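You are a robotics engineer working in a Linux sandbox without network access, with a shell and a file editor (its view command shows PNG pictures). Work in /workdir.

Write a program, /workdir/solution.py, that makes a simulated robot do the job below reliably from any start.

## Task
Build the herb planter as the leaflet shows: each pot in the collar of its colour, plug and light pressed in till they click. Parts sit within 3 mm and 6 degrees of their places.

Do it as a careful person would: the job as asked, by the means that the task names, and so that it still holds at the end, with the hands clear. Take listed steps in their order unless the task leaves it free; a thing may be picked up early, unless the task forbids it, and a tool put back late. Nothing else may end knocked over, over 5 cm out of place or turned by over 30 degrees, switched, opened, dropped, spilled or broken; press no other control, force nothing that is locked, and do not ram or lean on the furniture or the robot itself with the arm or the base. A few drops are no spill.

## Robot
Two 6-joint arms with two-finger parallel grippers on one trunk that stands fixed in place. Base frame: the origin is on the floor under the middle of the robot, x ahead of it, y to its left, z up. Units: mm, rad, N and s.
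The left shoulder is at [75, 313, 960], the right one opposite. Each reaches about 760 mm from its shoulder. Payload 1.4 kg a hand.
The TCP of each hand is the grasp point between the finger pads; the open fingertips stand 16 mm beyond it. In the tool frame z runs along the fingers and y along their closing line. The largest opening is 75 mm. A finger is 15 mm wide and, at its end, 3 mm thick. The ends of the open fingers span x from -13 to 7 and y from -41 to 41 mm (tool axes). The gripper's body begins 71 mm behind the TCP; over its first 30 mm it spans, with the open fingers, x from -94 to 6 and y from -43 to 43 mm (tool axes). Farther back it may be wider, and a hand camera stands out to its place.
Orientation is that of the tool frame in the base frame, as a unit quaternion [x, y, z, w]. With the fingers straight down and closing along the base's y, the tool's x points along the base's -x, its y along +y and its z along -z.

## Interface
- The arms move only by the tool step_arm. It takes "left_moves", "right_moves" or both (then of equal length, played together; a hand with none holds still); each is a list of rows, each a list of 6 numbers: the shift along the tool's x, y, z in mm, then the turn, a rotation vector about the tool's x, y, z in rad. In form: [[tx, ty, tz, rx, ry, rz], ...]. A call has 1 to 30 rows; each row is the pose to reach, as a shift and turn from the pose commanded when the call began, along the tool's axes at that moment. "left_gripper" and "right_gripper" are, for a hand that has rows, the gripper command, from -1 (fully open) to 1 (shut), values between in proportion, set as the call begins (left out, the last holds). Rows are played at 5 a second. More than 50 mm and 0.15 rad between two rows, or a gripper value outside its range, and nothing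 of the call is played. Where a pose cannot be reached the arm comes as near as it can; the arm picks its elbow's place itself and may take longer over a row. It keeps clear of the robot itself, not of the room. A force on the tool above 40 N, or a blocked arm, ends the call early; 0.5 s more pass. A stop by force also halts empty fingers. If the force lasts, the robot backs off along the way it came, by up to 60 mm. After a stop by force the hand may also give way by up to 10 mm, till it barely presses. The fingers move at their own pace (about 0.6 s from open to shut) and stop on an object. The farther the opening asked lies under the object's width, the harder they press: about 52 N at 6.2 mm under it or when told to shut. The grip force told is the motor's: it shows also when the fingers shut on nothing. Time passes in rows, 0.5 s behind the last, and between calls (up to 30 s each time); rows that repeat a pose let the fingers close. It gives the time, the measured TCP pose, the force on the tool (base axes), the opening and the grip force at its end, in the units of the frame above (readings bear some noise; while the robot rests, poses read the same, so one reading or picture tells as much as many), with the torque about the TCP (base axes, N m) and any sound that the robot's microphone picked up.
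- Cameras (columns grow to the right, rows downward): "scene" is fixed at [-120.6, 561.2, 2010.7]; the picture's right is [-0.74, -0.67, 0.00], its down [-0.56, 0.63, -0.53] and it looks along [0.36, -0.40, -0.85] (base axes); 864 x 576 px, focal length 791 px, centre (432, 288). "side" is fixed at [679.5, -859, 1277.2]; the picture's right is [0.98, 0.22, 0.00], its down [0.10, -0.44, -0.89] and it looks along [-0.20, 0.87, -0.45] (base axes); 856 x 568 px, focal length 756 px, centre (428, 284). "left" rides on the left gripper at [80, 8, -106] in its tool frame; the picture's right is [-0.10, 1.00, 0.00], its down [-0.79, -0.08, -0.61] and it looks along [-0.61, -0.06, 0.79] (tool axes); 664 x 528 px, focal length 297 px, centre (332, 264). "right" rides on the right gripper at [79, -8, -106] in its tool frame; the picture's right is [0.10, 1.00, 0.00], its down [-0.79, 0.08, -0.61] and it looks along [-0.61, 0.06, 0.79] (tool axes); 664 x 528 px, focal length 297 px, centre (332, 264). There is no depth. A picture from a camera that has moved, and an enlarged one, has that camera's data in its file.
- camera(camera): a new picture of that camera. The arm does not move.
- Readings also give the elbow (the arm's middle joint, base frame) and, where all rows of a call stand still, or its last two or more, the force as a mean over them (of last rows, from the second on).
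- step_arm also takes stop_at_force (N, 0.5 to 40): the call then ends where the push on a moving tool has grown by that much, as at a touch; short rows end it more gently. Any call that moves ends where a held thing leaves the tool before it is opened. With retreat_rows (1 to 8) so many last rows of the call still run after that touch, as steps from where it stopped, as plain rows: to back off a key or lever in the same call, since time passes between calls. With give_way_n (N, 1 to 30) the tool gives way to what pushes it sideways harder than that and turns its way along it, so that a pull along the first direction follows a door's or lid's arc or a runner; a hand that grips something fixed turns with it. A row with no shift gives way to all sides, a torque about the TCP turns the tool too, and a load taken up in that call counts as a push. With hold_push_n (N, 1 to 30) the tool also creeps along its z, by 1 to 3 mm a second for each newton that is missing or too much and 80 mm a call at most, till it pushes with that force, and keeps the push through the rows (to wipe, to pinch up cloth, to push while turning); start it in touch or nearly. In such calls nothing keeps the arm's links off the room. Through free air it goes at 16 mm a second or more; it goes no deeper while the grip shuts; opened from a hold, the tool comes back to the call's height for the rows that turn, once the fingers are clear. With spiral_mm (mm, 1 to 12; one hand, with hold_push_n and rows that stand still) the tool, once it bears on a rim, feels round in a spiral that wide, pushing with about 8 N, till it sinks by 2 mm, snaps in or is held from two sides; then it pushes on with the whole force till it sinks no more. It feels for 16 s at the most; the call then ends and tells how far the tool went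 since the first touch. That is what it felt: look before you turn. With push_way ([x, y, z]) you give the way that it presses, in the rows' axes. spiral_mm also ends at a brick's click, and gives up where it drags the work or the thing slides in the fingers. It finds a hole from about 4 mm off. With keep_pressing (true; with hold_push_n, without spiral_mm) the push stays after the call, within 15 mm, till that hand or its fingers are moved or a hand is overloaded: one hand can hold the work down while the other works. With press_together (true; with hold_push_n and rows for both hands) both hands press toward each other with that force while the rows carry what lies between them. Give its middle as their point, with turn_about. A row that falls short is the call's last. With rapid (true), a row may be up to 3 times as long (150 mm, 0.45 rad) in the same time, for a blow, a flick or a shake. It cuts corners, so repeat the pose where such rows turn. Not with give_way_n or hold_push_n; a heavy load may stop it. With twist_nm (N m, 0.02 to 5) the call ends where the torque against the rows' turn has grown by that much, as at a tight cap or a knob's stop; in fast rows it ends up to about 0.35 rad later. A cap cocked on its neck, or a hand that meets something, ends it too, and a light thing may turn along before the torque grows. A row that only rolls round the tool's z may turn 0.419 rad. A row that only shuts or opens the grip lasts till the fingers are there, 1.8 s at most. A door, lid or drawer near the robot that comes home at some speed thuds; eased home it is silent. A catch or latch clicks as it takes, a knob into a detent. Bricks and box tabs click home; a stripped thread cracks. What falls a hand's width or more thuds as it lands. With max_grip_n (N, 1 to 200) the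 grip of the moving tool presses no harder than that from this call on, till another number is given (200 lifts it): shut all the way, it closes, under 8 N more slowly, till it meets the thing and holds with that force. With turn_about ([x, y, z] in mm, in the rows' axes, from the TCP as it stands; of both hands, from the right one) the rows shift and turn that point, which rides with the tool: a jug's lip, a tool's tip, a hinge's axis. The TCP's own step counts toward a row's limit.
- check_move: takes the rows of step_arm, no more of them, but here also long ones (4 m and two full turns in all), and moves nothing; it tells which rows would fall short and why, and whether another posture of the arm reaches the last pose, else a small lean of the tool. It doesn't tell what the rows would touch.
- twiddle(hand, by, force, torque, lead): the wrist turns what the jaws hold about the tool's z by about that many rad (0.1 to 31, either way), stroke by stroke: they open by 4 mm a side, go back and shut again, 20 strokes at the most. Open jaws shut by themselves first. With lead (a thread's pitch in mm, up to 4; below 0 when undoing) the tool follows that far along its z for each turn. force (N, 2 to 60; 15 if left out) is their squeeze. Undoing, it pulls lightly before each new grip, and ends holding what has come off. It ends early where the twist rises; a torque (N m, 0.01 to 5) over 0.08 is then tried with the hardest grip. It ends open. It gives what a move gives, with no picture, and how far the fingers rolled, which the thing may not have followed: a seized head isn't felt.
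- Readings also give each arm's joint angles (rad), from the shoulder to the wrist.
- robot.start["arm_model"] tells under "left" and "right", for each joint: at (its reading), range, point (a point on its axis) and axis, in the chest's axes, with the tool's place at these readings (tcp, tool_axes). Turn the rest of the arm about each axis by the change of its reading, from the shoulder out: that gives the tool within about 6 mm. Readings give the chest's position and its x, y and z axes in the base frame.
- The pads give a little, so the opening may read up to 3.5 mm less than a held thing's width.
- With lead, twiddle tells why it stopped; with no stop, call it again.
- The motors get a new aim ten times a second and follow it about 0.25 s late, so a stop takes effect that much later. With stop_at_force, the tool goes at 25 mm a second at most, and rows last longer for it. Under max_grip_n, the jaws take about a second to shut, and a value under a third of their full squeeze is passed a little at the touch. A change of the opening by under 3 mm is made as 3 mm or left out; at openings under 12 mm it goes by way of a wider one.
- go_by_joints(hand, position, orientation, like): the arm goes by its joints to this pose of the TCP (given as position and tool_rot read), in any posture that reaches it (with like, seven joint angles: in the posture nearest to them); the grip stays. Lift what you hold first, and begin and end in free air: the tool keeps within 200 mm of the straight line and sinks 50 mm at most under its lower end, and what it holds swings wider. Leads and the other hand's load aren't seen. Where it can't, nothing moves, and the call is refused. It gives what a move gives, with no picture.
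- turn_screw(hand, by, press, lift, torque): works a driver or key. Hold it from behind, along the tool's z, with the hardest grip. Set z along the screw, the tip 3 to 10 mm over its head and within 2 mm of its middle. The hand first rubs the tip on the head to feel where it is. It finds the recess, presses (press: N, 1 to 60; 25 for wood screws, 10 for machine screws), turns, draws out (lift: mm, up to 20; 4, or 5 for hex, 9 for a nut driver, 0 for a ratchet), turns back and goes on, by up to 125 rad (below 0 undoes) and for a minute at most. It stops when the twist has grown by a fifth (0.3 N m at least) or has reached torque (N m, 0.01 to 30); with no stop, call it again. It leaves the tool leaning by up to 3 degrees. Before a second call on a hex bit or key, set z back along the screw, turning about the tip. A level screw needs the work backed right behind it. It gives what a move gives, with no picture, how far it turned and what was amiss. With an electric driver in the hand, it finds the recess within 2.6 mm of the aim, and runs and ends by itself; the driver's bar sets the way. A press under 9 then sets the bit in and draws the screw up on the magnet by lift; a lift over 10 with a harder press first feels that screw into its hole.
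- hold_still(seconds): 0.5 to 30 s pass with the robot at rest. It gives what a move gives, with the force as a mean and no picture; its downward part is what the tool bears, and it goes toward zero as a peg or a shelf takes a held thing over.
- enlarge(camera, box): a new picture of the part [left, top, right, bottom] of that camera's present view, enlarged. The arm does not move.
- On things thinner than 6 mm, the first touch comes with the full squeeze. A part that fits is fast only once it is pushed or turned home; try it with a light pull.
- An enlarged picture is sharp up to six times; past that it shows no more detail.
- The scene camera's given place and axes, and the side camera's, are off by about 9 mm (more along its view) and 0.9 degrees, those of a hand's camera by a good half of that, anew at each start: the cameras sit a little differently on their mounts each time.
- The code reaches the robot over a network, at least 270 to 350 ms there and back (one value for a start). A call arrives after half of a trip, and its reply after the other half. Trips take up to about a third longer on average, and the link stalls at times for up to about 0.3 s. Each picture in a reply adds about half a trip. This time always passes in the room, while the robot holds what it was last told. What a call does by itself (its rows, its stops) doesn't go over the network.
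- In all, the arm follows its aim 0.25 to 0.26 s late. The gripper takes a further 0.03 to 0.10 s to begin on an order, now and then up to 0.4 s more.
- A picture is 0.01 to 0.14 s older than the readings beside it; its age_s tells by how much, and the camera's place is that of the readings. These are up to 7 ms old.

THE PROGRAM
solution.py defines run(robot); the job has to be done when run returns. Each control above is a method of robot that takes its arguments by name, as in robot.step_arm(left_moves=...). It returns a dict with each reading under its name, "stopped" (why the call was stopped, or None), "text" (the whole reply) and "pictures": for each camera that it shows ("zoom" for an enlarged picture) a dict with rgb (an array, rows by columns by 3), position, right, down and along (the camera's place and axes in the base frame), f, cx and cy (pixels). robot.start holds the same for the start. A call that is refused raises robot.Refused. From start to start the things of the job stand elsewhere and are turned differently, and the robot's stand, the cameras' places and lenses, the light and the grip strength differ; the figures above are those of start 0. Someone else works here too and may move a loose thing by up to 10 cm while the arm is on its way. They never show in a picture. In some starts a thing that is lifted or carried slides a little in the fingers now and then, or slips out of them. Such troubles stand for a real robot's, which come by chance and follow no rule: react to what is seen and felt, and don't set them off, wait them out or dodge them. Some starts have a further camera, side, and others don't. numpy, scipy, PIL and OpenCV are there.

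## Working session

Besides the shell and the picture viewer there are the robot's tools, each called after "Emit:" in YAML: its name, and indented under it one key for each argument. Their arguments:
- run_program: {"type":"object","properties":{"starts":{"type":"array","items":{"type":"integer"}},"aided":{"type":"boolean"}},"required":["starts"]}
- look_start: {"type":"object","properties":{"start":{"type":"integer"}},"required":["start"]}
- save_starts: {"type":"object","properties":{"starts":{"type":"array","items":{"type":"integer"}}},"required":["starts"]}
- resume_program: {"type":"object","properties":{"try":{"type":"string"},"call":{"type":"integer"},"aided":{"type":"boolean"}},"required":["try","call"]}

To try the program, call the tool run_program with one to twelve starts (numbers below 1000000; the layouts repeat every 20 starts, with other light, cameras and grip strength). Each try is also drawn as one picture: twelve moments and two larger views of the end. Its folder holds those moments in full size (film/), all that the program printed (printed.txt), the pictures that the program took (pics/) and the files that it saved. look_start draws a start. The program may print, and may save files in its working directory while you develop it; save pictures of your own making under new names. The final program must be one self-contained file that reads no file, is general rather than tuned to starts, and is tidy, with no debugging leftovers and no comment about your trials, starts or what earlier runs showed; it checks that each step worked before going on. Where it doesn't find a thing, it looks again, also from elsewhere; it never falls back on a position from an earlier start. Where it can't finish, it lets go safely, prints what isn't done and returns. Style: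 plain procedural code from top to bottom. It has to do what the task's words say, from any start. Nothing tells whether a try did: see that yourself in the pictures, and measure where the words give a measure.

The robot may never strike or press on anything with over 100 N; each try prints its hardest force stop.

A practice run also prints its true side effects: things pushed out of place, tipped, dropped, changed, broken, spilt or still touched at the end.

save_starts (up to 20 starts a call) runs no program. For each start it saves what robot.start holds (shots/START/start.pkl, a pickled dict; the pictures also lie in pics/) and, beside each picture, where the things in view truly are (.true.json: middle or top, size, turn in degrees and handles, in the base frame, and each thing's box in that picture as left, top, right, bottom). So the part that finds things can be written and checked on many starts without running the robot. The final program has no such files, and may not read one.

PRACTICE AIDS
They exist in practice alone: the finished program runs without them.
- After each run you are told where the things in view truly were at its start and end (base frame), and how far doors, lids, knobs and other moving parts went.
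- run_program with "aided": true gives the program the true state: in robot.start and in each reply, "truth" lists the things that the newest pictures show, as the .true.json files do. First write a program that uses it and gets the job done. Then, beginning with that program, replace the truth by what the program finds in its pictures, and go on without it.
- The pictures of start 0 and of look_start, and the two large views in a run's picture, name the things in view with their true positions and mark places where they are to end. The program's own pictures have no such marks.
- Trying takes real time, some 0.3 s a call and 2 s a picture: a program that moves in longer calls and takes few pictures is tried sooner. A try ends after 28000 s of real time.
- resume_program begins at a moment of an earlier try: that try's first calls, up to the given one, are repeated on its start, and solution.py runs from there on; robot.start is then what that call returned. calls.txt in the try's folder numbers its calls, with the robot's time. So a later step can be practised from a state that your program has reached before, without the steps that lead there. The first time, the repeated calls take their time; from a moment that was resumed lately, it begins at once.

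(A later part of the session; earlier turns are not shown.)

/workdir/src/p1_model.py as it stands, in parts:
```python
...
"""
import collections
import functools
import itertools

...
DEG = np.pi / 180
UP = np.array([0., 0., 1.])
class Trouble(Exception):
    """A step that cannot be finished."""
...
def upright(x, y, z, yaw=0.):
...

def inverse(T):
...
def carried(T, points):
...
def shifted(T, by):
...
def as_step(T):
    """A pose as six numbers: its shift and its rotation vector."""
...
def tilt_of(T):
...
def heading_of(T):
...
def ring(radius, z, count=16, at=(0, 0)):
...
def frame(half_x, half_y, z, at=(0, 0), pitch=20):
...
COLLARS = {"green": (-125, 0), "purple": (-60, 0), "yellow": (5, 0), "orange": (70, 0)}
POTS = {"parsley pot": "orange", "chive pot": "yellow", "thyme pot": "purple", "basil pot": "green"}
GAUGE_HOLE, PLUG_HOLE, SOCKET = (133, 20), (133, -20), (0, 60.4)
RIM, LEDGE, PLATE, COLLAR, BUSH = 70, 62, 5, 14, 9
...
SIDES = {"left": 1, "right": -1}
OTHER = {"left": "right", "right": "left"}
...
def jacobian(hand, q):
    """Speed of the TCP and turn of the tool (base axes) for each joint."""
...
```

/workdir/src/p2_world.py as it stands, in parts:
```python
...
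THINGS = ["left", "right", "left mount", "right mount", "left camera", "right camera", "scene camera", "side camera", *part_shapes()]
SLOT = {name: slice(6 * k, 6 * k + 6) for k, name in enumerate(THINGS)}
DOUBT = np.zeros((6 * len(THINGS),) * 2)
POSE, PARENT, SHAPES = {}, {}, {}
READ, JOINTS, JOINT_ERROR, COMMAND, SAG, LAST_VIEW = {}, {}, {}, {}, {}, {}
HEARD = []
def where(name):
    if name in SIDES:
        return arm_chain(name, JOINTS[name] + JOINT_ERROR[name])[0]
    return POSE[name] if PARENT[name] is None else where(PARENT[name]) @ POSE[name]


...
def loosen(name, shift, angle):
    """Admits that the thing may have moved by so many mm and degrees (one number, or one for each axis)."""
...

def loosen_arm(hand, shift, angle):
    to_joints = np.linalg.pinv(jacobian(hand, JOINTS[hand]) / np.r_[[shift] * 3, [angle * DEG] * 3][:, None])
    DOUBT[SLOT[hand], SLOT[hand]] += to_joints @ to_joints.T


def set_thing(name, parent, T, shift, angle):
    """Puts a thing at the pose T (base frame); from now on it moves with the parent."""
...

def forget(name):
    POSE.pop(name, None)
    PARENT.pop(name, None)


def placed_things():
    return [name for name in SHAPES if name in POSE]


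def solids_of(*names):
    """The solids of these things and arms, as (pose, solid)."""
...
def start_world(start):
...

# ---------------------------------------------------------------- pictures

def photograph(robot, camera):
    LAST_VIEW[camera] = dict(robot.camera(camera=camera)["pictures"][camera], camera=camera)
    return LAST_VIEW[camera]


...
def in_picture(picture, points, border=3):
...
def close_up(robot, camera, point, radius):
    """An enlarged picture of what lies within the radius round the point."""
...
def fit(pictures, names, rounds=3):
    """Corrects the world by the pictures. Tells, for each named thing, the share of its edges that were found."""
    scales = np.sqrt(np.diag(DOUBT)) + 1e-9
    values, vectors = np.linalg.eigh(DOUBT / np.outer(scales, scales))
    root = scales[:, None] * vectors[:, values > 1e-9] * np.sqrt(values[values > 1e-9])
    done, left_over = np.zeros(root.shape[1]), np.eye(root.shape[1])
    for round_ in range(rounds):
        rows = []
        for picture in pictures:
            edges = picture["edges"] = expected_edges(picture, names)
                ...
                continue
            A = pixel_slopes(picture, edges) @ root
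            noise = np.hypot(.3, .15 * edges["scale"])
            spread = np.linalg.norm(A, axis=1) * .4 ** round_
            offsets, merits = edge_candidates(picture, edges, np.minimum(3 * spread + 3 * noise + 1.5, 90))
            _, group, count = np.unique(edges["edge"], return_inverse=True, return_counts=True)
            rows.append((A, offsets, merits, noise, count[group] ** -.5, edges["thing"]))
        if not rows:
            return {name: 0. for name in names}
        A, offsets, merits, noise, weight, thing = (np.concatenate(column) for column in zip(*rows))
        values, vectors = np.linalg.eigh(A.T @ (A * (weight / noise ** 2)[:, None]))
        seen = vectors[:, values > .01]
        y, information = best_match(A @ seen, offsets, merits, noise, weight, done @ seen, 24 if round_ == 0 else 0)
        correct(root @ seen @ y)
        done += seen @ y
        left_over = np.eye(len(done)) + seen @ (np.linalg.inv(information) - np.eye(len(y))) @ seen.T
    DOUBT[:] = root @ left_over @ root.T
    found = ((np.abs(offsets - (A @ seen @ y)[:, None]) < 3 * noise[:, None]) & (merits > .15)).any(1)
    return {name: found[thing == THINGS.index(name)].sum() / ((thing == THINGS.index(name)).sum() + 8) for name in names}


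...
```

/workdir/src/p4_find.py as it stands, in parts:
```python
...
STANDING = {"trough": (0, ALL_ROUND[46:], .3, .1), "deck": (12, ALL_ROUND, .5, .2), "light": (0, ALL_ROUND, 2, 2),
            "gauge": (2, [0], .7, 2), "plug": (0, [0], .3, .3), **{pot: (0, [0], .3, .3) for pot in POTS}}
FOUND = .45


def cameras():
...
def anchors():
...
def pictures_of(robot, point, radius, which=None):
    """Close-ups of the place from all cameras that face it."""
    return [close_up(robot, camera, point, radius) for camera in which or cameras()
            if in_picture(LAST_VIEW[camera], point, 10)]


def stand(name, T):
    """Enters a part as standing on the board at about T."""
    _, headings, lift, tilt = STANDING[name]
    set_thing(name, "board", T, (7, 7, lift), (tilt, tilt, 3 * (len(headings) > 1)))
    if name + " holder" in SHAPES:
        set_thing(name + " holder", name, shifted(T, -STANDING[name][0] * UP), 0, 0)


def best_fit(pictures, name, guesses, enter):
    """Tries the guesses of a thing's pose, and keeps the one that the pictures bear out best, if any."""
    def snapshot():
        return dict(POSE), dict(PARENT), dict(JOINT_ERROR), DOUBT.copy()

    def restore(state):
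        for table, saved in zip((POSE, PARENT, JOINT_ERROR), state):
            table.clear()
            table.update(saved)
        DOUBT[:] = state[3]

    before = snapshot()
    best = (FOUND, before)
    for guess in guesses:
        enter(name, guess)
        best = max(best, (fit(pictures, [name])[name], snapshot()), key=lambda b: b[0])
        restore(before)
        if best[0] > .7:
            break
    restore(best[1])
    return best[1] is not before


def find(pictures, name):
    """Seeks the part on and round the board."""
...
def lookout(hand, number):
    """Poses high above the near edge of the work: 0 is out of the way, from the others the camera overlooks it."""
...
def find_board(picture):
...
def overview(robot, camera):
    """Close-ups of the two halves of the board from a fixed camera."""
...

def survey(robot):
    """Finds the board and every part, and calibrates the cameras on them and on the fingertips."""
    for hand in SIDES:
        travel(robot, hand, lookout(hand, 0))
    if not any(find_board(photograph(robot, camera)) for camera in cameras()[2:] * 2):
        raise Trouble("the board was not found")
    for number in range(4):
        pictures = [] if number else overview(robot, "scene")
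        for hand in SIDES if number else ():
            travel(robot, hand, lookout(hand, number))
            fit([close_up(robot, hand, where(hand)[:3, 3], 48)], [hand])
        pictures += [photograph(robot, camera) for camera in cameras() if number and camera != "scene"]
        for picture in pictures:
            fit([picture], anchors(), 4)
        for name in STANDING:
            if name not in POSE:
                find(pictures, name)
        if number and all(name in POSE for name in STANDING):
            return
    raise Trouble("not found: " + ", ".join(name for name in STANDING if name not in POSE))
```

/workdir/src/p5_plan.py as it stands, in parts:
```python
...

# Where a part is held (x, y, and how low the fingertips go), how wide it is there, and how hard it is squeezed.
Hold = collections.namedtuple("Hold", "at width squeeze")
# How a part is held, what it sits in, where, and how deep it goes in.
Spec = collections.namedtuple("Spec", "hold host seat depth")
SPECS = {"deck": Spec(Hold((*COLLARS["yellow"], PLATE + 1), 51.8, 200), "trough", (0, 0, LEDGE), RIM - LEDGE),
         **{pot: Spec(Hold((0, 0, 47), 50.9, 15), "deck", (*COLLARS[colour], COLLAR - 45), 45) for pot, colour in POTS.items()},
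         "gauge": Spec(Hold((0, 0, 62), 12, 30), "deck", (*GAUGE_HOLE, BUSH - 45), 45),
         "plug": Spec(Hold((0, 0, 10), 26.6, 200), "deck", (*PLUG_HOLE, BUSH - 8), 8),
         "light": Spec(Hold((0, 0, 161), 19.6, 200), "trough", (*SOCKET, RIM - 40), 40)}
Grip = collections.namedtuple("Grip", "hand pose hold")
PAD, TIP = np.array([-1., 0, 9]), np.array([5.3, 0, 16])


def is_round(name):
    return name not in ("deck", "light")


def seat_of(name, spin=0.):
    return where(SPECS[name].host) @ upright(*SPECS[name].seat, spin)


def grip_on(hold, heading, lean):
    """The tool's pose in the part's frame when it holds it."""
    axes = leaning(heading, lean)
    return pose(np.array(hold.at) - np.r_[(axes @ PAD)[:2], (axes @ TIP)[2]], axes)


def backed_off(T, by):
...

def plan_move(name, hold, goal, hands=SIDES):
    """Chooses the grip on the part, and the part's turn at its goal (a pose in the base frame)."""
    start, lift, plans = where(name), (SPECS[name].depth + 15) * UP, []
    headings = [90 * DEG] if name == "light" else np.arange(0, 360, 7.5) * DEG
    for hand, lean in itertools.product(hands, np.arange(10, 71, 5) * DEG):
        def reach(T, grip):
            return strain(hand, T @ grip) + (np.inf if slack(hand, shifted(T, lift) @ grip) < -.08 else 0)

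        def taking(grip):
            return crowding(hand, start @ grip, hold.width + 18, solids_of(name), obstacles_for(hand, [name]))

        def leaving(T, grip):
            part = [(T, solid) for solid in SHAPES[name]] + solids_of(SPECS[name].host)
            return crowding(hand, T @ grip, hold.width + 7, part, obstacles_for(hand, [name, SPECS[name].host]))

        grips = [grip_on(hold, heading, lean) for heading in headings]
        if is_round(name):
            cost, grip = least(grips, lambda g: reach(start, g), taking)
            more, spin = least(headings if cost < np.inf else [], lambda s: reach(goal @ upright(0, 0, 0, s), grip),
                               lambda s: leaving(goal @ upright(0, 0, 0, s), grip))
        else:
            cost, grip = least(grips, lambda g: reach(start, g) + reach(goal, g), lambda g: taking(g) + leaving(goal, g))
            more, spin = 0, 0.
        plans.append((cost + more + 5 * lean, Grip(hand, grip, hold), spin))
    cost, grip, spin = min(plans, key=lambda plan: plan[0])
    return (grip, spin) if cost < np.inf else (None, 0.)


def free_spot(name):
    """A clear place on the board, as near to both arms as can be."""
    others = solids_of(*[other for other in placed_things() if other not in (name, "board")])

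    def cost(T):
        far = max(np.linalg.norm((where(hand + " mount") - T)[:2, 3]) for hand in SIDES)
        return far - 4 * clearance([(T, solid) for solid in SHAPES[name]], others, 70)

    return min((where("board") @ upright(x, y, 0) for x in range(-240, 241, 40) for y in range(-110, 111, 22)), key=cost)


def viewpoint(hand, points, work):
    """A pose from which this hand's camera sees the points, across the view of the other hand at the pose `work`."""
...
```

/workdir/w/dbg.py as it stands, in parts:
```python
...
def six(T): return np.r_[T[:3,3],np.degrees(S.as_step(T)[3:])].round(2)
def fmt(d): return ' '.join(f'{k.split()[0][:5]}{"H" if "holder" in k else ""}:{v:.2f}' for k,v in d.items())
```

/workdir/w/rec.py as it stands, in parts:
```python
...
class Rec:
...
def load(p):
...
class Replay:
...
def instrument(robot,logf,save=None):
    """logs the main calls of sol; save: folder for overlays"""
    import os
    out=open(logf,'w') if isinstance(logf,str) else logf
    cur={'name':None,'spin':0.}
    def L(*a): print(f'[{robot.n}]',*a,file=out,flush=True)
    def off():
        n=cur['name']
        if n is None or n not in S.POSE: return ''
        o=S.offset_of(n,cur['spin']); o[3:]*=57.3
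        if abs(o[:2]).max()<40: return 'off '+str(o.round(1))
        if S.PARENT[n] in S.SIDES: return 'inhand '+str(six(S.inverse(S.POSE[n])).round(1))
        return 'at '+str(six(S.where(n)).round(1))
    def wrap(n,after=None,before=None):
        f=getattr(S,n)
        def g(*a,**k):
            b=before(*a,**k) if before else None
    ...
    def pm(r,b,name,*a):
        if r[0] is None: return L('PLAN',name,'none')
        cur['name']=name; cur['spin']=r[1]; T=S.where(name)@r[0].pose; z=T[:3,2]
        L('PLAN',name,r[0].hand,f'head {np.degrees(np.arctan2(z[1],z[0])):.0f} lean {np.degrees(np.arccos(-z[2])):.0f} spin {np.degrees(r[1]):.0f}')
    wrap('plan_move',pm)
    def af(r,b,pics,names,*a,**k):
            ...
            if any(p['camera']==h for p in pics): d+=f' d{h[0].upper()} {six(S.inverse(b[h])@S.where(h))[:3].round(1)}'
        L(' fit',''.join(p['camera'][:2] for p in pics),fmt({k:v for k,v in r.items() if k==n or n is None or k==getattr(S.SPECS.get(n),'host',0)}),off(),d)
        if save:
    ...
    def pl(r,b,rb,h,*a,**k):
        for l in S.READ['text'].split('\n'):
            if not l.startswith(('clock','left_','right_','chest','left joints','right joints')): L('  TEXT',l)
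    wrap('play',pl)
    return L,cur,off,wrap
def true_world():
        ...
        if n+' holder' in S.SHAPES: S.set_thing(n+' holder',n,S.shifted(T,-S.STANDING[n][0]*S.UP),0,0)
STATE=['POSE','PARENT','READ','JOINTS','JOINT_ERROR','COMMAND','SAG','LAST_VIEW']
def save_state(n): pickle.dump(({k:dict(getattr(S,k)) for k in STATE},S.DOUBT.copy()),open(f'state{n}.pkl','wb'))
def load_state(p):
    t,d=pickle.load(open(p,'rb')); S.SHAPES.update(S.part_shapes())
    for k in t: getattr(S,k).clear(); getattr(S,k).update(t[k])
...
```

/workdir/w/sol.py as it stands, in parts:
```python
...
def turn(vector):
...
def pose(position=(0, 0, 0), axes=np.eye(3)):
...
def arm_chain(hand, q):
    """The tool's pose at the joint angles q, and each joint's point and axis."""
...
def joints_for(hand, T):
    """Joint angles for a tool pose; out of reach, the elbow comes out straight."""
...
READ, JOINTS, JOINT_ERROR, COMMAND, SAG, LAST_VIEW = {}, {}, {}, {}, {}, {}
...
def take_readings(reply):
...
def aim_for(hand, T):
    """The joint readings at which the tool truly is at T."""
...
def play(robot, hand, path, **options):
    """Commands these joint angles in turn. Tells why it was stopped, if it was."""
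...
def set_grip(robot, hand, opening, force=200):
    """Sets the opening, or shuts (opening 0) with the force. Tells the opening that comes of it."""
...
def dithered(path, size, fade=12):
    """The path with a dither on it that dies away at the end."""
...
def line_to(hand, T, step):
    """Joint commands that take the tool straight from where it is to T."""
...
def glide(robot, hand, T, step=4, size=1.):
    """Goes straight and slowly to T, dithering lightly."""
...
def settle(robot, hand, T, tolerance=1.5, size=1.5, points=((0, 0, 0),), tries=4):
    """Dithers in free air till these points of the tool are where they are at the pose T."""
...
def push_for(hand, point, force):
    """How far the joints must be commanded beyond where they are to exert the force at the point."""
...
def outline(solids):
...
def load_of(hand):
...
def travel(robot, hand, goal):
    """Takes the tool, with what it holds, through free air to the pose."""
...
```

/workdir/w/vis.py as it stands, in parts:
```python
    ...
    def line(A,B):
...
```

```bash
cd /workdir/w; cat > b1.py <<'E'
import sys
from rec import *
from sol import *
np.set_printoptions(suppress=True,precision=3,linewidth=200)
for run in sys.argv[1:]:
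    L=load(f'/workdir/runs/{run}/rec.pkl'); load_state('/workdir/runs/022_start1/state474.pkl'); h='right'
    C=arm_chain(h,COMMAND[h])[0]; t0=L[0][2]['clock']
    print(run)
    for n,(m,kw,r) in enumerate(L):
        if m!='step_arm': t0=r.get('clock',t0); continue
        rows=np.array(kw['right_moves']); take_readings(r)
        Ts=[C@pose(x[:3],turn(x[3:])) for x in rows]; M=arm_chain(h,JOINTS[h])[0]
        lag=[np.linalg.norm((T-M)[:3,3]) for T in Ts]
        print(n,len(rows),f"dt {r['clock']-t0:.2f}",np.round(lag[:9]).astype(int),(joints_for(h,Ts[-1])-JOINTS[h]),r['right_contact_force'],(r['stopped'] or '')[:50]); t0=r['clock']
        C=M if r['stopped'] else Ts[-1]
E
python b1.py 026_start1 023_start1 024_start1 025_start1
```

```text
026_start1
1 5 dt 2.10 [14 33 53 72 91] [-0.004  0.072  0.053  0.149  0.026 -0.003] [-3.7, -1.6, 9.1] 
2 4 dt 1.60 [135 135 105  75] [-0.001  0.057  0.046  0.119  0.023 -0.002] [-5.8, -3.1, 5.5] 
5 5 dt 4.20 [78 81 85 88 92] [-0.001  0.074  0.051  0.15   0.026 -0.003] [3.5, 1.0, 12.3] 
6 5 dt 1.90 [127 161 161 119  76] [-0.001  0.059  0.043  0.124  0.023 -0.002] [6.3, 3.1, 10.5] 
9 5 dt 4.30 [77 81 84 88 91] [-0.003  0.072  0.053  0.147  0.028 -0.003] [-5.9, -3.3, 6.5] 
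10 7 dt 2.20 [124 154 184 184 149 112  75] [-0.001  0.059  0.039  0.128  0.025 -0.002] [-3.1, -2.0, 8.3] 
13 5 dt 4.50 [82 86 89 93 96] [-0.001  0.075  0.056  0.157  0.031 -0.005] [1.5, 0.4, 0.5] stopped in row 5 (right hand): the arm was blocked
14 10 dt 2.80 [ 41  84 127 168 206 206 175 142 109] [-0.001  0.057  0.038  0.131  0.023 -0.   ] [-3.1, -0.3, 7.7] 
17 5 dt 4.10 [60 42 24  6 13] [-0.003 -0.015 -0.007 -0.006 -0.002 -0.003] [-8.9, -5.8, -5.7] 
18 7 dt 2.30 [15 21 12 17 11 14 13] [-0.001 -0.013 -0.005 -0.014 -0.002 -0.001] [3.0, 2.2, -0.4] 
19 8 dt 3.00 [14 14 14 14 14 14 14 14] [-0.001 -0.015 -0.004 -0.015 -0.002 -0.001] [-0.1, 0.2, -0.1] 
20 22 dt 5.30 [47 28 42 23 37 18 32 15 27] [ 0.002 -0.01   0.002 -0.015 -0.008  0.002] [-3.5, -2.3, -1.3] 
023_start1
1 4 dt 1.90 [ 6 15 24 24] [-0.003  0.015  0.015  0.043  0.007  0.001] [2.3, 1.5, 4.2] 
5 4 dt 5.00 [36 49 62 62] [-0.002  0.044  0.042  0.096  0.022 -0.002] [-3.6, -3.2, 4.4] 
9 4 dt 4.80 [73 85 97 97] [-0.001  0.076  0.058  0.155  0.031 -0.002] [1.7, 1.8, 12.4] 
13 4 dt 5.60 [113 125 137 137] [ 0.     0.107  0.085  0.224  0.052 -0.002] [0.1, -0.4, 0.3] stopped in row 4 (right hand): the arm was blocked
17 5 dt 5.10 [ 2  4  6  9 11] [-0.002 -0.013 -0.001 -0.014 -0.004  0.002] [1.5, 0.3, -0.3] 
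18 7 dt 2.20 [16 22 13 18 12 15 13] [-0.    -0.013 -0.006 -0.015 -0.004  0.001] [-0.4, -0.4, -2.3] 
19 8 dt 2.60 [13 13 13 13 13 13 13 13] [-0.001 -0.013 -0.006 -0.015 -0.004  0.001] [0.1, 0.4, -0.8] 
20 22 dt 5.30 [46 27 41 22 36 18 31 15 26] [ 0.001 -0.011  0.001 -0.02  -0.008 -0.   ] [1.9, 0.4, -0.5] 
024_start1
1 6 dt 2.20 [22 48 74 74 74 74] [-0.003  0.058  0.043  0.119  0.022 -0.002] [3.0, 1.9, 9.0] 
4 6 dt 4.40 [ 85  96 107 107 107 107] [-0.003  0.093  0.046  0.189  0.031 -0.001] [3.7, 0.9, 14.9] 
7 6 dt 4.70 [123 135 146 146 146 146] [-0.003  0.13   0.053  0.274  0.049  0.001] [0.2, 1.0, 2.8] stopped in row 6 (right hand): the arm was blocked
10 5 dt 4.30 [3 2 4 6 9] [ 0.001 -0.006 -0.014  0.004 -0.002  0.004] [-6.3, -3.0, -3.6] 
11 7 dt 2.30 [16 24 14 20 14 17 15] [ 0.001 -0.017 -0.007 -0.011 -0.007 -0.003] [2.7, 2.0, -0.9] 
12 8 dt 2.70 [15 15 15 15 15 15 15 15] [ 0.001 -0.017 -0.005 -0.013 -0.007 -0.003] [-0.7, -0.6, -1.0] 
13 22 dt 5.20 [45 25 40 20 34 16 30 13 25] [ 0.003 -0.017  0.007 -0.025 -0.004 -0.   ] [5.6, 2.7, 1.5] 
025_start1
1 11 dt 3.30 [21 48 74 74 74 74 74 74 74] [-0.003  0.056  0.046  0.117  0.022 -0.002] [-0.6, -0.2, 8.4] 
4 11 dt 5.10 [74 74 74 74 74 74 74 74 74] [-0.003  0.068  0.008  0.161  0.024  0.001] [0.6, -0.3, 12.4] 
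7 11 dt 5.80 [81 81 81 81 81 81 81 81 81] [-0.004  0.079 -0.05   0.281  0.05   0.017] [-0.2, 0.7, 2.3] stopped in row 11 (right hand): the arm was blocke
10 5 dt 4.10 [9 6 3 2 4] [ 0.001 -0.002 -0.014  0.018  0.002  0.002] [-11.6, -6.1, -5.1] 
11 7 dt 2.30 [15 21 13 17 12 14 13] [ 0.001 -0.014 -0.005 -0.011 -0.004 -0.001] [-2.0, -0.4, -2.5] 
12 8 dt 2.60 [12 12 12 12 12 12 12 12] [ 0.001 -0.014 -0.002 -0.013 -0.006 -0.001] [-2.9, -1.0, -0.7] 
13 21 dt 5.20 [46 26 40 21 35 16 29 13 24] [ 0.004 -0.009 -0.002 -0.007 -0.01  -0.002] [7.7, 3.7, 2.1] 
```

```bash
cd /workdir; cp -r src src_v1; python - <<'E'
import re
def sub(f,a,b,n=1):
    s=open(f).read(); assert s.count(a)>=1,(f,a); open(f,'w').write(s.replace(a,b) if n==0 else s.replace(a,b,n))
# fit: tell found and expected
sub('src/p2_world.py','''    """Corrects the world by the pictures. Tells, for each named thing, the share of its edges that were found."""''',
'''    """Corrects the world by the pictures. Tells, for each named thing, how many of its edge points showed."""''')
sub('src/p2_world.py','''            return {name: 0. for name in names}''','''            return {name: Match(0, 0) for name in names}''')
sub('src/p2_world.py','''    return {name: found[thing == THINGS.index(name)].sum() / ((thing == THINGS.index(name)).sum() + 8) for name in names}''',
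'''    return {name: Match(found[thing == THINGS.index(name)].sum(), (thing == THINGS.index(name)).sum()) for name in names}


def share(match):
    return match.found / (match.expected + 8)


def is_there(match):
    return share(match) > FOUND


def is_gone(match):
    """Whether enough of the thing should show, and does not."""
    return match.found + 12 < FOUND * .8 * match.expected''')
sub('src/p2_world.py','''# ---------------------------------------------------------------- pictures
''','''# ---------------------------------------------------------------- pictures

Match = collections.namedtuple("Match", "found expected")
FOUND = .45     # the share of a thing's edges that must show

''')
sub('src/p4_find.py','FOUND = .45\n','')
sub('src/p4_find.py','(fit(pictures, [name])[name], snapshot())','(share(fit(pictures, [name])[name]), snapshot())')
sub('src/p4_find.py','''    return [close_up(robot, camera, point, radius) for camera in which or cameras()
            if in_picture(LAST_VIEW[camera], point, 10)]''','''    around = point + np.vstack([np.eye(3), -np.eye(3)]) * radius / 2
    return [close_up(robot, camera, point, radius) for camera in which or cameras()
            if in_picture(LAST_VIEW[camera], around, 10).sum() > 1]''')
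sub('src/p4_find.py','''    if PARENT''','''    if PARENT''') if 0 else None
E
grep -n "def fmt" -A6 w/dbg.py; grep -n "def overlay" -A22 w/dbg.py; cat w/mk.sh
```

```text
14:def fmt(d): return ' '.join(f'{k.split()[0][:5]}{"H" if "holder" in k else ""}:{v:.2f}' for k,v in d.items())
5:def overlay(p,names=None,k=1):
6-    E=S.expected_edges(p,names or [n for n in S.placed_things() if n not in S.SIDES])
7-    im=cv2.resize(p['rgb'],None,fx=k,fy=k,interpolation=cv2.INTER_CUBIC)
8-    if len(E['X'])==0: return im
9-    noise=np.hypot(.3,.15*E['scale']); o,m=S.edge_candidates(p,E,3*noise+1.5); ok=((np.abs(o)<3*noise[:,None])&(m>.15)).any(1)
10-    for u,g in zip(E['pixel'],ok):
11-        cv2.circle(im,tuple(np.round(((u+.5)*k-.5)*16).astype(int).tolist()),18,(0,255,255) if g else (255,0,0),-1,cv2.LINE_AA,4)
12-    return im
13-def six(T): return np.r_[T[:3,3],np.degrees(S.as_step(T)[3:])].round(2)
14-def fmt(d): return ' '.join(f'{k.split()[0][:5]}{"H" if "holder" in k else ""}:{v:.2f}' for k,v in d.items())
cat /workdir/src/p[0-9]*.py > /workdir/w/sol.py
```

```bash
cd /workdir; python - <<'E'
def sub(f,a,b,n=1):
    s=open(f).read(); assert s.count(a)>=1,(f,a); open(f,'w').write(s.replace(a,b) if n==0 else s.replace(a,b,n))
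sub('src/p1_model.py','import collections\n','import collections\nimport contextlib\n')
sub('src/p2_world.py','''def placed_things():
    return [name for name in SHAPES if name in POSE]
''','''def is_known(name):
    return name is None or name in SIDES or name in POSE and is_known(PARENT[name])


def placed_things():
    return [name for name in SHAPES if is_known(name)]
''')
sub('src/p2_world.py','''def loosen_arm(hand, shift, angle):
    to_joints = np.linalg.pinv(jacobian(hand, JOINTS[hand]) / np.r_[[shift] * 3, [angle * DEG] * 3][:, None])
    DOUBT[SLOT[hand], SLOT[hand]] += to_joints @ to_joints.T


''','')
s=open('src/p4_find.py').read()
a=s.index('def stand(name, T):'); b=s.index('def best_fit(')
s=s[:a]+'''def stand(name, T):
    """Enters a part as standing on the board at about T; when first seen, it stands in its holder."""
    _, headings, lift, tilt = STANDING[name]
    set_thing(name, "board", T, (7, 7, lift), (tilt, tilt, 3 * (len(headings) > 1)))
    if name + " holder" in SHAPES and name + " holder" not in POSE:
        set_thing(name + " holder", name, shifted(T, -STANDING[name][0] * UP), 0, 0)


def leave_holder(name):
    if PARENT.get(name + " holder") == name:
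        set_thing(name + " holder", "board", where(name + " holder"), 0, 0)


'''+s[b:]
s=s.replace('''    forget(name)
    forget(name + " holder")
''','''    leave_holder(name)
    forget(name)
''')
a=s.index('def survey(robot):')
s=s[:a]+'''def survey(robot):
    """Finds the board and, roughly, the parts on it, with the arms out of the way."""
    for hand in SIDES:
        travel(robot, hand, lookout(hand, 0))
    if not any(find_board(photograph(robot, camera)) for camera in cameras()[2:] * 2):
        raise Trouble("the board was not found")
    pictures = overview(robot, "scene")
    for picture in pictures:
        fit([picture], anchors(), 4)
    for name in STANDING:
        find(pictures, name)
    for hand in SIDES:
        travel(robot, hand, lookout(hand, 1))
        fit([close_up(robot, hand, where(hand)[:3, 3], 48)], [hand])


def take_stock(robot):
    """Checks that all things are where they are thought to be, and seeks those that are not."""
    for number in (1, 2, 0, 3):
        for hand in SIDES:
            travel(robot, hand, lookout(hand, number))
        pictures = overview(robot, "scene") + [photograph(robot, camera) for camera in cameras() if camera != "scene"]
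        matches = [fit([picture], anchors(), 4) for picture in pictures]
        for name in STANDING:
            if not is_known(name) or is_gone(Match(*np.sum([match.get(name, (0, 0)) for match in matches], axis=0))):
                if name not in POSE or is_known(name):
                    seat = name in SPECS and is_known(SPECS[name].host) and name in MOVED
                    leave_holder(name)
                    forget(name)
                    if not (seat and best_fit(pictures, name, [pose_of(seat_of(name))], sit)):
                        find(pictures, name)
        if all(is_known(name) for name in STANDING):
            return
    raise Trouble("not found: " + ", ".join(name for name in STANDING if not is_known(name)))


def sit(name, T):
    set_thing(name, SPECS[name].host, T, 3, 3)
'''
open('src/p4_find.py','w').write(s)

s=open('src/p5_plan.py').read()
a=s.index('# Where a part is held'); b=s.index('def grip_on(')
s=s[:a]+'''# Where a part is held (x, y, and how low the fingertips go), how wide it is there, and how hard it is squeezed.
Hold = collections.namedtuple("Hold", "at width squeeze")
# How a part is held, what it sits in, where, and how deep it goes in. In the leaflet's order.
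Spec = collections.namedtuple("Spec", "hold host seat depth")
SPECS = {"deck": Spec(Hold((*COLLARS["yellow"], PLATE + 1), 51.8, 200), "trough", (0, 0, LEDGE), RIM - LEDGE),
         **{pot: Spec(Hold((0, 0, 47), 50.9, 15), "deck", (*COLLARS[colour], COLLAR - 45), 45) for pot, colour in POTS.items()},
         "gauge": Spec(Hold((0, 0, 62), 12, 30), "deck", (*GAUGE_HOLE, BUSH - 45), 45),
         "plug": Spec(Hold((0, 0, 10), 26.6, 200), "deck", (*PLUG_HOLE, BUSH - 8), 8),
         "light": Spec(Hold((0, 0, 161), 19.6, 200), "trough", (*SOCKET, RIM - 35), 35)}
Place = collections.namedtuple("Place", "host pose depth")
Grip = collections.namedtuple("Grip", "hand pose hold")
PAD, TIP = np.array([-1., 0, 9]), np.array([5.3, 0, 16])


def is_round(name):
    return name not in ("deck", "light")


def seat_of(name):
    return Place(SPECS[name].host, upright(*SPECS[name].seat), SPECS[name].depth)


def pose_of(place):
    return where(place.host) @ place.pose


'''+s[b:]
s=s.replace('''def plan_move(name, hold, goal, hands=SIDES):
    """Chooses the grip on the part, and the part's turn at its goal (a pose in the base frame)."""
    start, lift, plans = where(name), (SPECS[name].depth + 15) * UP, []
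''','''def plan_move(name, place):
    """Chooses the grip on the part and its turn at the place. Gives the grip (None: there is none) and the turned place."""
    hold, start, goal, lift, plans = SPECS[name].hold, where(name), pose_of(place), (SPECS[name].depth + 15) * UP, []
''')
s=s.replace('itertools.product(hands, np.arange(10, 71, 5) * DEG)','itertools.product(SIDES, np.arange(10, 71, 5) * DEG)')
s=s.replace('''solids_of(SPECS[name].host)
''','''solids_of(place.host)
''').replace('[name, SPECS[name].host]','[name, place.host]')
s=s.replace('''    return (grip, spin) if cost < np.inf else (None, 0.)''','''    return (grip, place._replace(pose=place.pose @ upright(0, 0, 0, spin))) if cost < np.inf else (None, place)''')
s=s.replace('''    return min((where("board") @ upright(x, y, 0) for x in range(-240, 241, 40) for y in range(-110, 111, 22)), key=cost)''',
'''    return min((Place("board", upright(x, y, 0), 0) for x in range(-240, 241, 40) for y in range(-110, 111, 22)), key=cost)''')
s=s.replace('''    def cost(T):
        far =''','''    def cost(place):
        T = pose_of(place)
        far =''')
open('src/p5_plan.py','w').write(s)
E
cat > src/p6_steps.py <<'E'


# ---------------------------------------------------------------- the steps

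CLICKING = ("plug", "light")
CLICKED, MOVED = set(), {}      # the parts that have clicked; for those that were picked up: the grip, and from where


def look(robot, name, point, radius, which=None):
    """Corrects the world by close-ups of the place, and makes sure that the part is not gone from it."""
    for camera in cameras()[2:]:
        loosen(camera + " camera", .3, .015)
    for part in anchors()[1:]:
        loosen(part, .15, .05)
    pictures = pictures_of(robot, point, radius, which)
    match = fit(pictures, anchors())[name]
    if not is_there(match):
        found = best_fit(pictures, name, [where(name)], lambda name, T: set_thing(name, PARENT[name], T, 7, 7))
        if is_gone(match) and not found:
            raise Trouble(f"the {name} is not where it was")


def look_at(robot, name, margin, which=None):
    points = outline(solids_of(name))
    radius = np.linalg.norm(np.ptp(points, axis=0)) / 2
    look(robot, name, (points.min(0) + points.max(0)) / 2, min(radius + margin, 170), which)


def foot_of(name):
    return frame(160, 45, 0, pitch=400) if name == "deck" else np.zeros((1, 3))


def miss_of(name, place):
    """How far the part's foot is from the place: sideways, and above it."""
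    miss = carried(where(name), foot_of(name)) - carried(pose_of(place), foot_of(name))
    return np.linalg.norm(miss[:, :2], axis=1).max(), miss[:, 2].max()


def is_done(name):
    if not is_known(name) or PARENT[name] != SPECS[name].host:
        return False
    if name in CLICKING:
        return name in CLICKED
    return np.hypot(*miss_of(name, seat_of(name))) < 2.8 and tilt_of(POSE[name]) < 5 * DEG


def pick_up(robot, name, grip):
    hand, hold = grip.hand, grip.hold
    set_grip(robot, hand, hold.width + 18)
    travel(robot, hand, backed_off(where(name) @ grip.pose, 70))
    for back in (30, 0):
        loosen(name, (1, 1, 0), 0)
        look_at(robot, name, 45, [hand, "scene"])
        glide(robot, hand, backed_off(where(name) @ grip.pose, back))
        settle(robot, hand, backed_off(where(name) @ grip.pose, back), 1.2, 1.1)
    look_at(robot, name, 25, [hand])
    settle(robot, hand, where(name) @ grip.pose, 1.2, 1.1)
    if not -6 < set_grip(robot, hand, 0, hold.squeeze) - hold.width < 3:
        let_go(robot, hand, hold.width + 18)
        raise Trouble(f"the fingers did not meet the {name} squarely")
    holder = name + " holder"
    held = holder in POSE and np.linalg.norm((where(name) - where(holder))[:3, 3]) < 6
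    leave_holder(name)
    depth = SPECS[name].depth if held or PARENT[name] != "board" else 0
    MOVED[name] = grip, Place(PARENT[name], POSE[name], depth)
    set_thing(name, hand, where(name), 1.5, 1.5)
    glide(robot, hand, shifted(where(hand), max(30, depth + 15) * UP), 3)
    look_at(robot, name, 25, [hand, "scene"])


def feel_in(robot, hand, T, foot, radius, force=2.):
    """Lowers the tool to T, where the foot of its load touches, and spirals round there under a light push."""
    push = push_for(hand, foot, -force * UP)
    spiral = [aim_for(hand, shifted(T, radius * k / 21 * turn([0, 0, k * .9])[0])) - SAG[hand] + push * min(1, k / 3)
              for k in range(22)]
    play(robot, hand, dithered(line_to(hand, T, 1.5) + spiral + [aim_for(hand, T) - SAG[hand] + push], 1.1, 4))


def put_in(robot, hand, name, place):
    """Carries the held part to the place and lowers it in, while the other hand's camera watches."""
    depth = place.depth

    def tool_at(height):
        return shifted(pose_of(place), height * UP) @ inverse(POSE[name])

    def check(slip):
        loosen(name, slip, slip)
        loosen("trough", (slip, slip, 0), (0, 0, slip / 4))
        look(robot, name, pose_of(place)[:3, 3] + (depth + 10) * UP, 170 if name == "deck" else 65)
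        return miss_of(name, place)

    travel(robot, hand, tool_at(depth + 25))
    mouth = frame(160, 45, depth + 1) if name == "deck" else ring(max(SPECS[name].hold.width / 2, 14), depth + 3)
    with contextlib.suppress(Trouble):
        travel(robot, OTHER[hand], viewpoint(OTHER[hand], carried(pose_of(place), mouth), tool_at(0)))
    settle(robot, hand, tool_at(depth + 25), 3)
    check(3)
    for attempt in range(5):
        for _ in range(3):
            settle(robot, hand, tool_at(depth + 6), 1., 1.3, carried(POSE[name], foot_of(name)), 2)
            if check(.5)[0] < (3 if name in POTS or not depth else 1.2):
                break
        if not depth:
            break
        if name in POTS:
            glide(robot, hand, tool_at(depth - 12), 2)
        else:
            feel_in(robot, hand, tool_at(depth - .5), where(name)[:3, 3], 1.5 + .5 * attempt)
        if check(1.5)[1] < depth - 2.5:
            break
    else:
        raise Trouble(f"the {name} does not go in")
    glide(robot, hand, tool_at(-3), 2)
    check(1.5)


def press_home(robot, hand, name, since):
    """Presses the held part straight down, harder each time, till it clicks."""
    point = carried(where(name), (0, -8 if name == "light" else 0, 0))      # the light's socket overhangs the trough
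    for force in (15, 21, 26, 30, 34, 38):
        if not clicked(since):
            rest, push = JOINTS[hand] - SAG[hand], push_for(hand, point, -force * UP)
            play(robot, hand, [rest + push * part for part in (.2, .4, .6, .75, .9, 1, 1, 1, .75, .5, .25, 0)])
    if clicked(since):
        CLICKED.add(name)


def clicked(since):
    return any(line.startswith("heard") and ("snap" in line or "click" in line)
               for text in HEARD[since:] for line in text.splitlines())


def let_go(robot, hand, opening):
    """Eases the arm, opens the fingers and draws them away."""
    glide(robot, hand, where(hand))
    set_grip(robot, hand, opening)
    glide(robot, hand, backed_off(where(hand), 45), 3)


def release(robot, hand, name, place):
    if name in CLICKED:
        set_thing(name, place.host, pose_of(place), .3, .3)
    else:
        set_thing(name, place.host, where(name), 2, 2)
    let_go(robot, hand, MOVED[name][0].hold.width + (7 if place.depth else 18))
    look_at(robot, name, 25)


def move_part(robot, name):
    """Brings the part to its seat or, if no arm reaches both the part and the seat, to a spot between the arms."""
    grip, place = plan_move(name, seat_of(name))
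    if grip is None:
        grip, place = plan_move(name, free_spot(name))
    if grip is None:
        raise Trouble(f"the {name} is out of reach")
    pick_up(robot, name, grip)
    since = len(HEARD)
    put_in(robot, grip.hand, name, place)
    if name in CLICKING and place.depth:
        press_home(robot, grip.hand, name, since)
    release(robot, grip.hand, name, place)


def empty_hands(robot):
    """Puts what a hand still holds back where it was taken from."""
    for hand in SIDES:
        for name in load_of(hand):
            grip, origin = MOVED[name]
            if set_grip(robot, hand, 0, grip.hold.squeeze) < 4:
                forget(name)
                continue
            glide(robot, hand, shifted(where(hand), 30 * UP), 3)
            put_in(robot, hand, name, origin)
            release(robot, hand, name, origin)


def run(robot):
    start_world(robot.start)
    CLICKED.clear()
    MOVED.clear()
    to_do = list(SPECS)
    for _ in range(22):
        try:
            empty_hands(robot)
            if "board" not in POSE:
                survey(robot)
            take_stock(robot)
            to_do = [name for name in SPECS if not is_done(name)]
            if not to_do:
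                break
            move_part(robot, to_do[0])
        except (Trouble, robot.Refused) as trouble:
            print("Trouble:", trouble)
    print("Not done: " + ", ".join(to_do) if to_do else "The planter is built.")
E
sh w/mk.sh; python - <<'E'
s=open('/workdir/w/rec.py').read()
a=s.index("    def off():"); b=s.index("    def wrap(")
s=s[:a]+'''    def off():
        n=cur['name']
        if n is None or not S.is_known(n) or not S.is_known(cur['place'].host): return ''
        o=S.as_step(S.inverse(S.pose_of(cur['place']))@S.where(n)); o[3:]*=57.3
        if abs(o[:2]).max()<40: return 'off '+str(o.round(1))
        if S.PARENT[n] in S.SIDES: return 'inhand '+str(six(S.inverse(S.POSE[n])).round(1))
        return 'at '+str(six(S.where(n)).round(1))
'''+s[b:]
s=s.replace("cur={'name':None,'spin':0.}","cur={'name':None,'place':None}; t0=time.time()")
s=s.replace("cur['spin']=r[1];","cur['place']=r[1];").replace("spin {np.degrees(r[1]):.0f}')","spin {np.degrees(S.heading_of(r[1].pose)):.0f} to {r[1].host} t {time.time()-t0:.0f}')")
s=s.replace("fmt({k:v for k,v in r.items() if k==n or n is None or k==getattr(S.SPECS.get(n),'host',0)})","fmt({k:S.share(v) for k,v in r.items() if k==n or len(r)==1 or k==getattr(S.SPECS.get(n),'host','trough')})")
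s=s.replace("            if not l.startswith(('clock',","            if l.strip() and not l.startswith(('stops so far','clock',")
s=s.replace("    return L,cur,off,wrap","""    def st(*a,**k): save_state(robot.n); L('STATE',robot.n); cur['name']=None
    wrap('empty_hands',None,st)
    wrap('take_stock',lambda r,b,*a:L('STOCK done:',[n[:5] for n in S.SPECS if S.is_done(n)]))
    wrap('find',lambda r,b,p,n:L('FIND',n,r,six(S.where(n)).round(1) if r else ''))
    wrap('press_home',lambda r,b,*a:L('PRESSED',S.CLICKED))
    S.print=lambda *a:(L('PRINT',*a),print(f'[{robot.n}]',*a))
    return L,cur,off,wrap""")
s=s.replace("'LAST_VIEW']","'LAST_VIEW','MOVED']").replace("for k in STATE},S.DOUBT.copy())","for k in STATE},S.DOUBT.copy(),set(S.CLICKED))").replace("t,d=pickle.load(open(p,'rb'));","t,d,c=pickle.load(open(p,'rb')); S.CLICKED.clear(); S.CLICKED.update(c);")
s+='''def full(robot,state=None):
    robot=Rec(robot)
    if state:
        run,n=state; load_state(f'/workdir/runs/{run}/state{n}.pkl'); robot.n=n; moved,cl=dict(S.MOVED),set(S.CLICKED)
        S.start_world=lambda s:None
        class Keep(dict):
            def clear(s): pass
        class KeepS(set):
            def clear(s): pass
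        S.MOVED=Keep(moved); S.CLICKED=KeepS(cl)
    t=time.time(); instrument(robot,'log.txt','ov'); S.run(robot); print('real s',round(time.time()-t),'cpu',round(time.process_time()))
'''
open('/workdir/w/rec.py','w').write(s)
E
cat > solution.py <<'E'
import sys; sys.path.insert(0,'/workdir/w')
import rec
def run(robot): rec.full(robot)
E
cd w; python -c "import rec"
```

```text
(no output)
```

Emit:
run_program:
  starts: [0,2,3,4]

```text
start 0: the program ran to its end; ended at 1594 s after 702 calls; force stops 0; side effects: none; picture: runs/027_start0/film.png
truly, at the start (base frame, mm): pot deck middle [550.0, 175.0, 780.0], turned 0.0 degrees; basil net pot middle [430.0, -400.0, 791.0], turned -90.0 degrees; thyme net pot middle [425.0, 280.0, 791.0], turned -90.0 degrees; chive net pot middle [430.0, -315.0, 791.0], turned -90.0 degrees; parsley net pot middle [510.0, 280.0, 791.0], turned -90.0 degrees; water gauge middle [585.0, 280.0, 806.0], turned -90.0 degrees; filler plug middle [505.0, -320.0, 772.0], turned -90.0 degrees; planter light middle [597.0, -360.0, 851.0], turned -90.0 degrees
truly, at the end (base frame, mm): pot deck middle [578.0, -70.0, 830.0], turned -90.0 degrees; basil net pot middle [578.0, 55.0, 822.0], turned -57.0 degrees; thyme net pot middle [578.0, -10.0, 822.0], turned -151.0 degrees; chive net pot middle [578.0, -76.0, 822.0], turned -40.0 degrees; parsley net pot middle [579.0, -141.0, 822.0], turned -138.0 degrees; water gauge middle [600.0, -203.0, 831.0], turned -149.0 degrees; filler plug middle [559.0, -203.0, 835.0], turned -91.0 degrees; planter light middle [604.0, -70.0, 887.0], turned -90.0 degrees
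truly, parts that move: nutcracker lever turns from -95 (shut) to 0 (open) degrees: -95 at the start, -95 to -95 on the way, -95 at the end
[37] Trouble: not found: light
[702] The planter is built.
real s 2194 cpu 200

start 2: the program ran to its end; ended at 300 s after 185 calls; force stops 0; side effects: none; picture: runs/027_start2/film.png
truly, at the start (base frame, mm): pot deck middle [550.0, 175.0, 780.0], turned 0.0 degrees; basil net pot middle [430.0, -400.0, 791.0], turned -90.0 degrees; thyme net pot middle [425.0, 280.0, 791.0], turned -90.0 degrees; chive net pot middle [430.0, -315.0, 791.0], turned -90.0 degrees; parsley net pot middle [510.0, 280.0, 791.0], turned -90.0 degrees; water gauge middle [585.0, 280.0, 806.0], turned -90.0 degrees; filler plug middle [505.0, -320.0, 772.0], turned -90.0 degrees; planter light middle [597.0, -360.0, 851.0], turned -90.0 degrees; planter board middle [550.0, -70.0, 778.0], turned -90.0 degrees; herb trough middle [590.0, -70.0, 796.0], turned -90.0 degrees
truly, at the end (base frame, mm): pot deck middle [550.0, 175.0, 780.0], turned 0.0 degrees; basil net pot middle [430.0, -400.0, 791.0], turned -90.0 degrees; thyme net pot middle [425.0, 280.0, 791.0], turned -90.0 degrees; chive net pot middle [430.0, -315.0, 791.0], turned -90.0 degrees; parsley net pot middle [510.0, 280.0, 791.0], turned -90.0 degrees; water gauge middle [585.0, 280.0, 806.0], turned -90.0 degrees; filler plug middle [505.0, -320.0, 772.0], turned -90.0 degrees; planter light middle [597.0, -360.0, 851.0], turned -90.0 degrees
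[17] Trouble: the left arm has no free way
[25] Trouble: the left arm has no free way
[33] Trouble: the left arm has no free way
[41] Trouble: the left arm has no free way
[49] Trouble: the left arm has no free way
[57] Trouble: the left arm has no free way
[65] Trouble: the left arm has no free way
[73] Trouble: the left arm has no free way
[81] Trouble: the left arm has no free way
[89] Trouble: the left arm has no free way
[97] Trouble: the left arm has no free way
[105] Trouble: the left arm has no free way
[113] Trouble: the left arm has no free way
[121] Trouble: the left arm has no free way
[129] Trouble: the left arm has no free way
[137] Trouble: the left arm has no free way
[145] Trouble: the left arm has no free way
[153] Trouble: the left arm has no free way
[161] Trouble: the left arm has no free way
[169] Trouble: the left arm has no free way
[177] Trouble: the left arm has no free way
[185] Trouble: the left arm has no free way
[185] Not done: deck, parsley pot, chive pot, thyme pot, basil pot, gauge, plug, light
real s 307 cpu 72

start 3: the program ran to its end; ended at 331 s after 174 calls; force stops 0; side effects: none; picture: runs/027_start3/film.png
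truly, at the start (base frame, mm): pot deck middle [550.0, 175.0, 780.0], turned 0.0 degrees; basil net pot middle [430.0, -400.0, 791.0], turned -90.0 degrees; thyme net pot middle [425.0, 280.0, 791.0], turned -90.0 degrees; chive net pot middle [430.0, -315.0, 791.0], turned -90.0 degrees; parsley net pot middle [510.0, 280.0, 791.0], turned -90.0 degrees; water gauge middle [585.0, 280.0, 806.0], turned -90.0 degrees; filler plug middle [505.0, -320.0, 772.0], turned -90.0 degrees; planter light middle [597.0, -360.0, 851.0], turned -90.0 degrees; planter board middle [550.0, -70.0, 778.0], turned -90.0 degrees
truly, at the end (base frame, mm): pot deck middle [550.0, 175.0, 780.0], turned 0.0 degrees; basil net pot middle [430.0, -400.0, 791.0], turned -90.0 degrees; thyme net pot middle [425.0, 280.0, 791.0], turned -90.0 degrees; chive net pot middle [430.0, -315.0, 791.0], turned -90.0 degrees; parsley net pot middle [510.0, 280.0, 791.0], turned -90.0 degrees; water gauge middle [585.0, 280.0, 806.0], turned -90.0 degrees; filler plug middle [505.0, -320.0, 772.0], turned -90.0 degrees; planter light middle [597.0, -360.0, 851.0], turned -90.0 degrees
[17] Trouble: the left arm has no free way
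[25] Trouble: the left arm has no free way
[33] Trouble: the left arm has no free way
[41] Trouble: the left arm has no free way
[49] Trouble: the left arm has no free way
[57] Trouble: the left arm has no free way
[65] Trouble: the left arm has no free way
[73] Trouble: the left arm has no free way
[81] Trouble: the left arm has no free way
[89] Trouble: the left arm has no free way
[97] Trouble: the left arm has no free way
[104] Trouble: the deck is out of reach
[111] Trouble: the deck is out of reach
[118] Trouble: the deck is out of reach
[125] Trouble: the deck is out of reach
[132] Trouble: the deck is out of reach
[139] Trouble: the deck is out of reach
[146] Trouble: the deck is out of reach
[153] Trouble: the deck is out of reach
[160] Trouble: the deck is out of reach
[167] Trouble: the deck is out of reach
[174] Trouble: the deck is out of reach
[174] Not done: deck, parsley pot, chive pot, thyme pot, basil pot, gauge, plug, light
real s 383 cpu 139

start 4: the program ran to its end; ended at 296 s after 185 calls; force stops 0; side effects: none; picture: runs/027_start4/film.png
truly, at the start (base frame, mm): pot deck middle [550.0, 175.0, 780.0], turned 0.0 degrees; basil net pot middle [430.0, -400.0, 791.0], turned -90.0 degrees; thyme net pot middle [425.0, 280.0, 791.0], turned -90.0 degrees; chive net pot middle [430.0, -315.0, 791.0], turned -90.0 degrees; parsley net pot middle [510.0, 280.0, 791.0], turned -90.0 degrees; water gauge middle [585.0, 280.0, 806.0], turned -90.0 degrees; filler plug middle [505.0, -320.0, 772.0], turned -90.0 degrees; planter light middle [597.0, -360.0, 851.0], turned -90.0 degrees
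truly, at the end (base frame, mm): pot deck middle [550.0, 175.0, 780.0], turned 0.0 degrees; basil net pot middle [430.0, -400.0, 791.0], turned -90.0 degrees; thyme net pot middle [425.0, 280.0, 791.0], turned -90.0 degrees; chive net pot middle [430.0, -315.0, 791.0], turned -90.0 degrees; parsley net pot middle [510.0, 280.0, 791.0], turned -90.0 degrees; water gauge middle [585.0, 280.0, 806.0], turned -90.0 degrees; filler plug middle [505.0, -320.0, 772.0], turned -90.0 degrees; planter light middle [597.0, -360.0, 851.0], turned -90.0 degrees
[17] Trouble: the left arm has no free way
[25] Trouble: the left arm has no free way
[33] Trouble: the left arm has no free way
[41] Trouble: the left arm has no free way
[49] Trouble: the left arm has no free way
[57] Trouble: the left arm has no free way
[65] Trouble: the left arm has no free way
[73] Trouble: the left arm has no free way
[81] Trouble: the left arm has no free way
[89] Trouble: the left arm has no free way
[97] Trouble: the left arm has no free way
[105] Trouble: the left arm has no free way
[113] Trouble: the left arm has no free way
[121] Trouble: the left arm has no free way
[129] Trouble: the left arm has no free way
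[137] Trouble: the left arm has no free way
[145] Trouble: the left arm has no free way
[153] Trouble: the left arm has no free way
[161] Trouble: the left arm has no free way
[169] Trouble: the left arm has no free way
[177] Trouble: the left arm has no free way
[185] Trouble: the left arm has no free way
[185] Not done: deck, parsley pot, chive pot, thyme pot, basil pot, gauge, plug, light
real s 318 cpu 72
```

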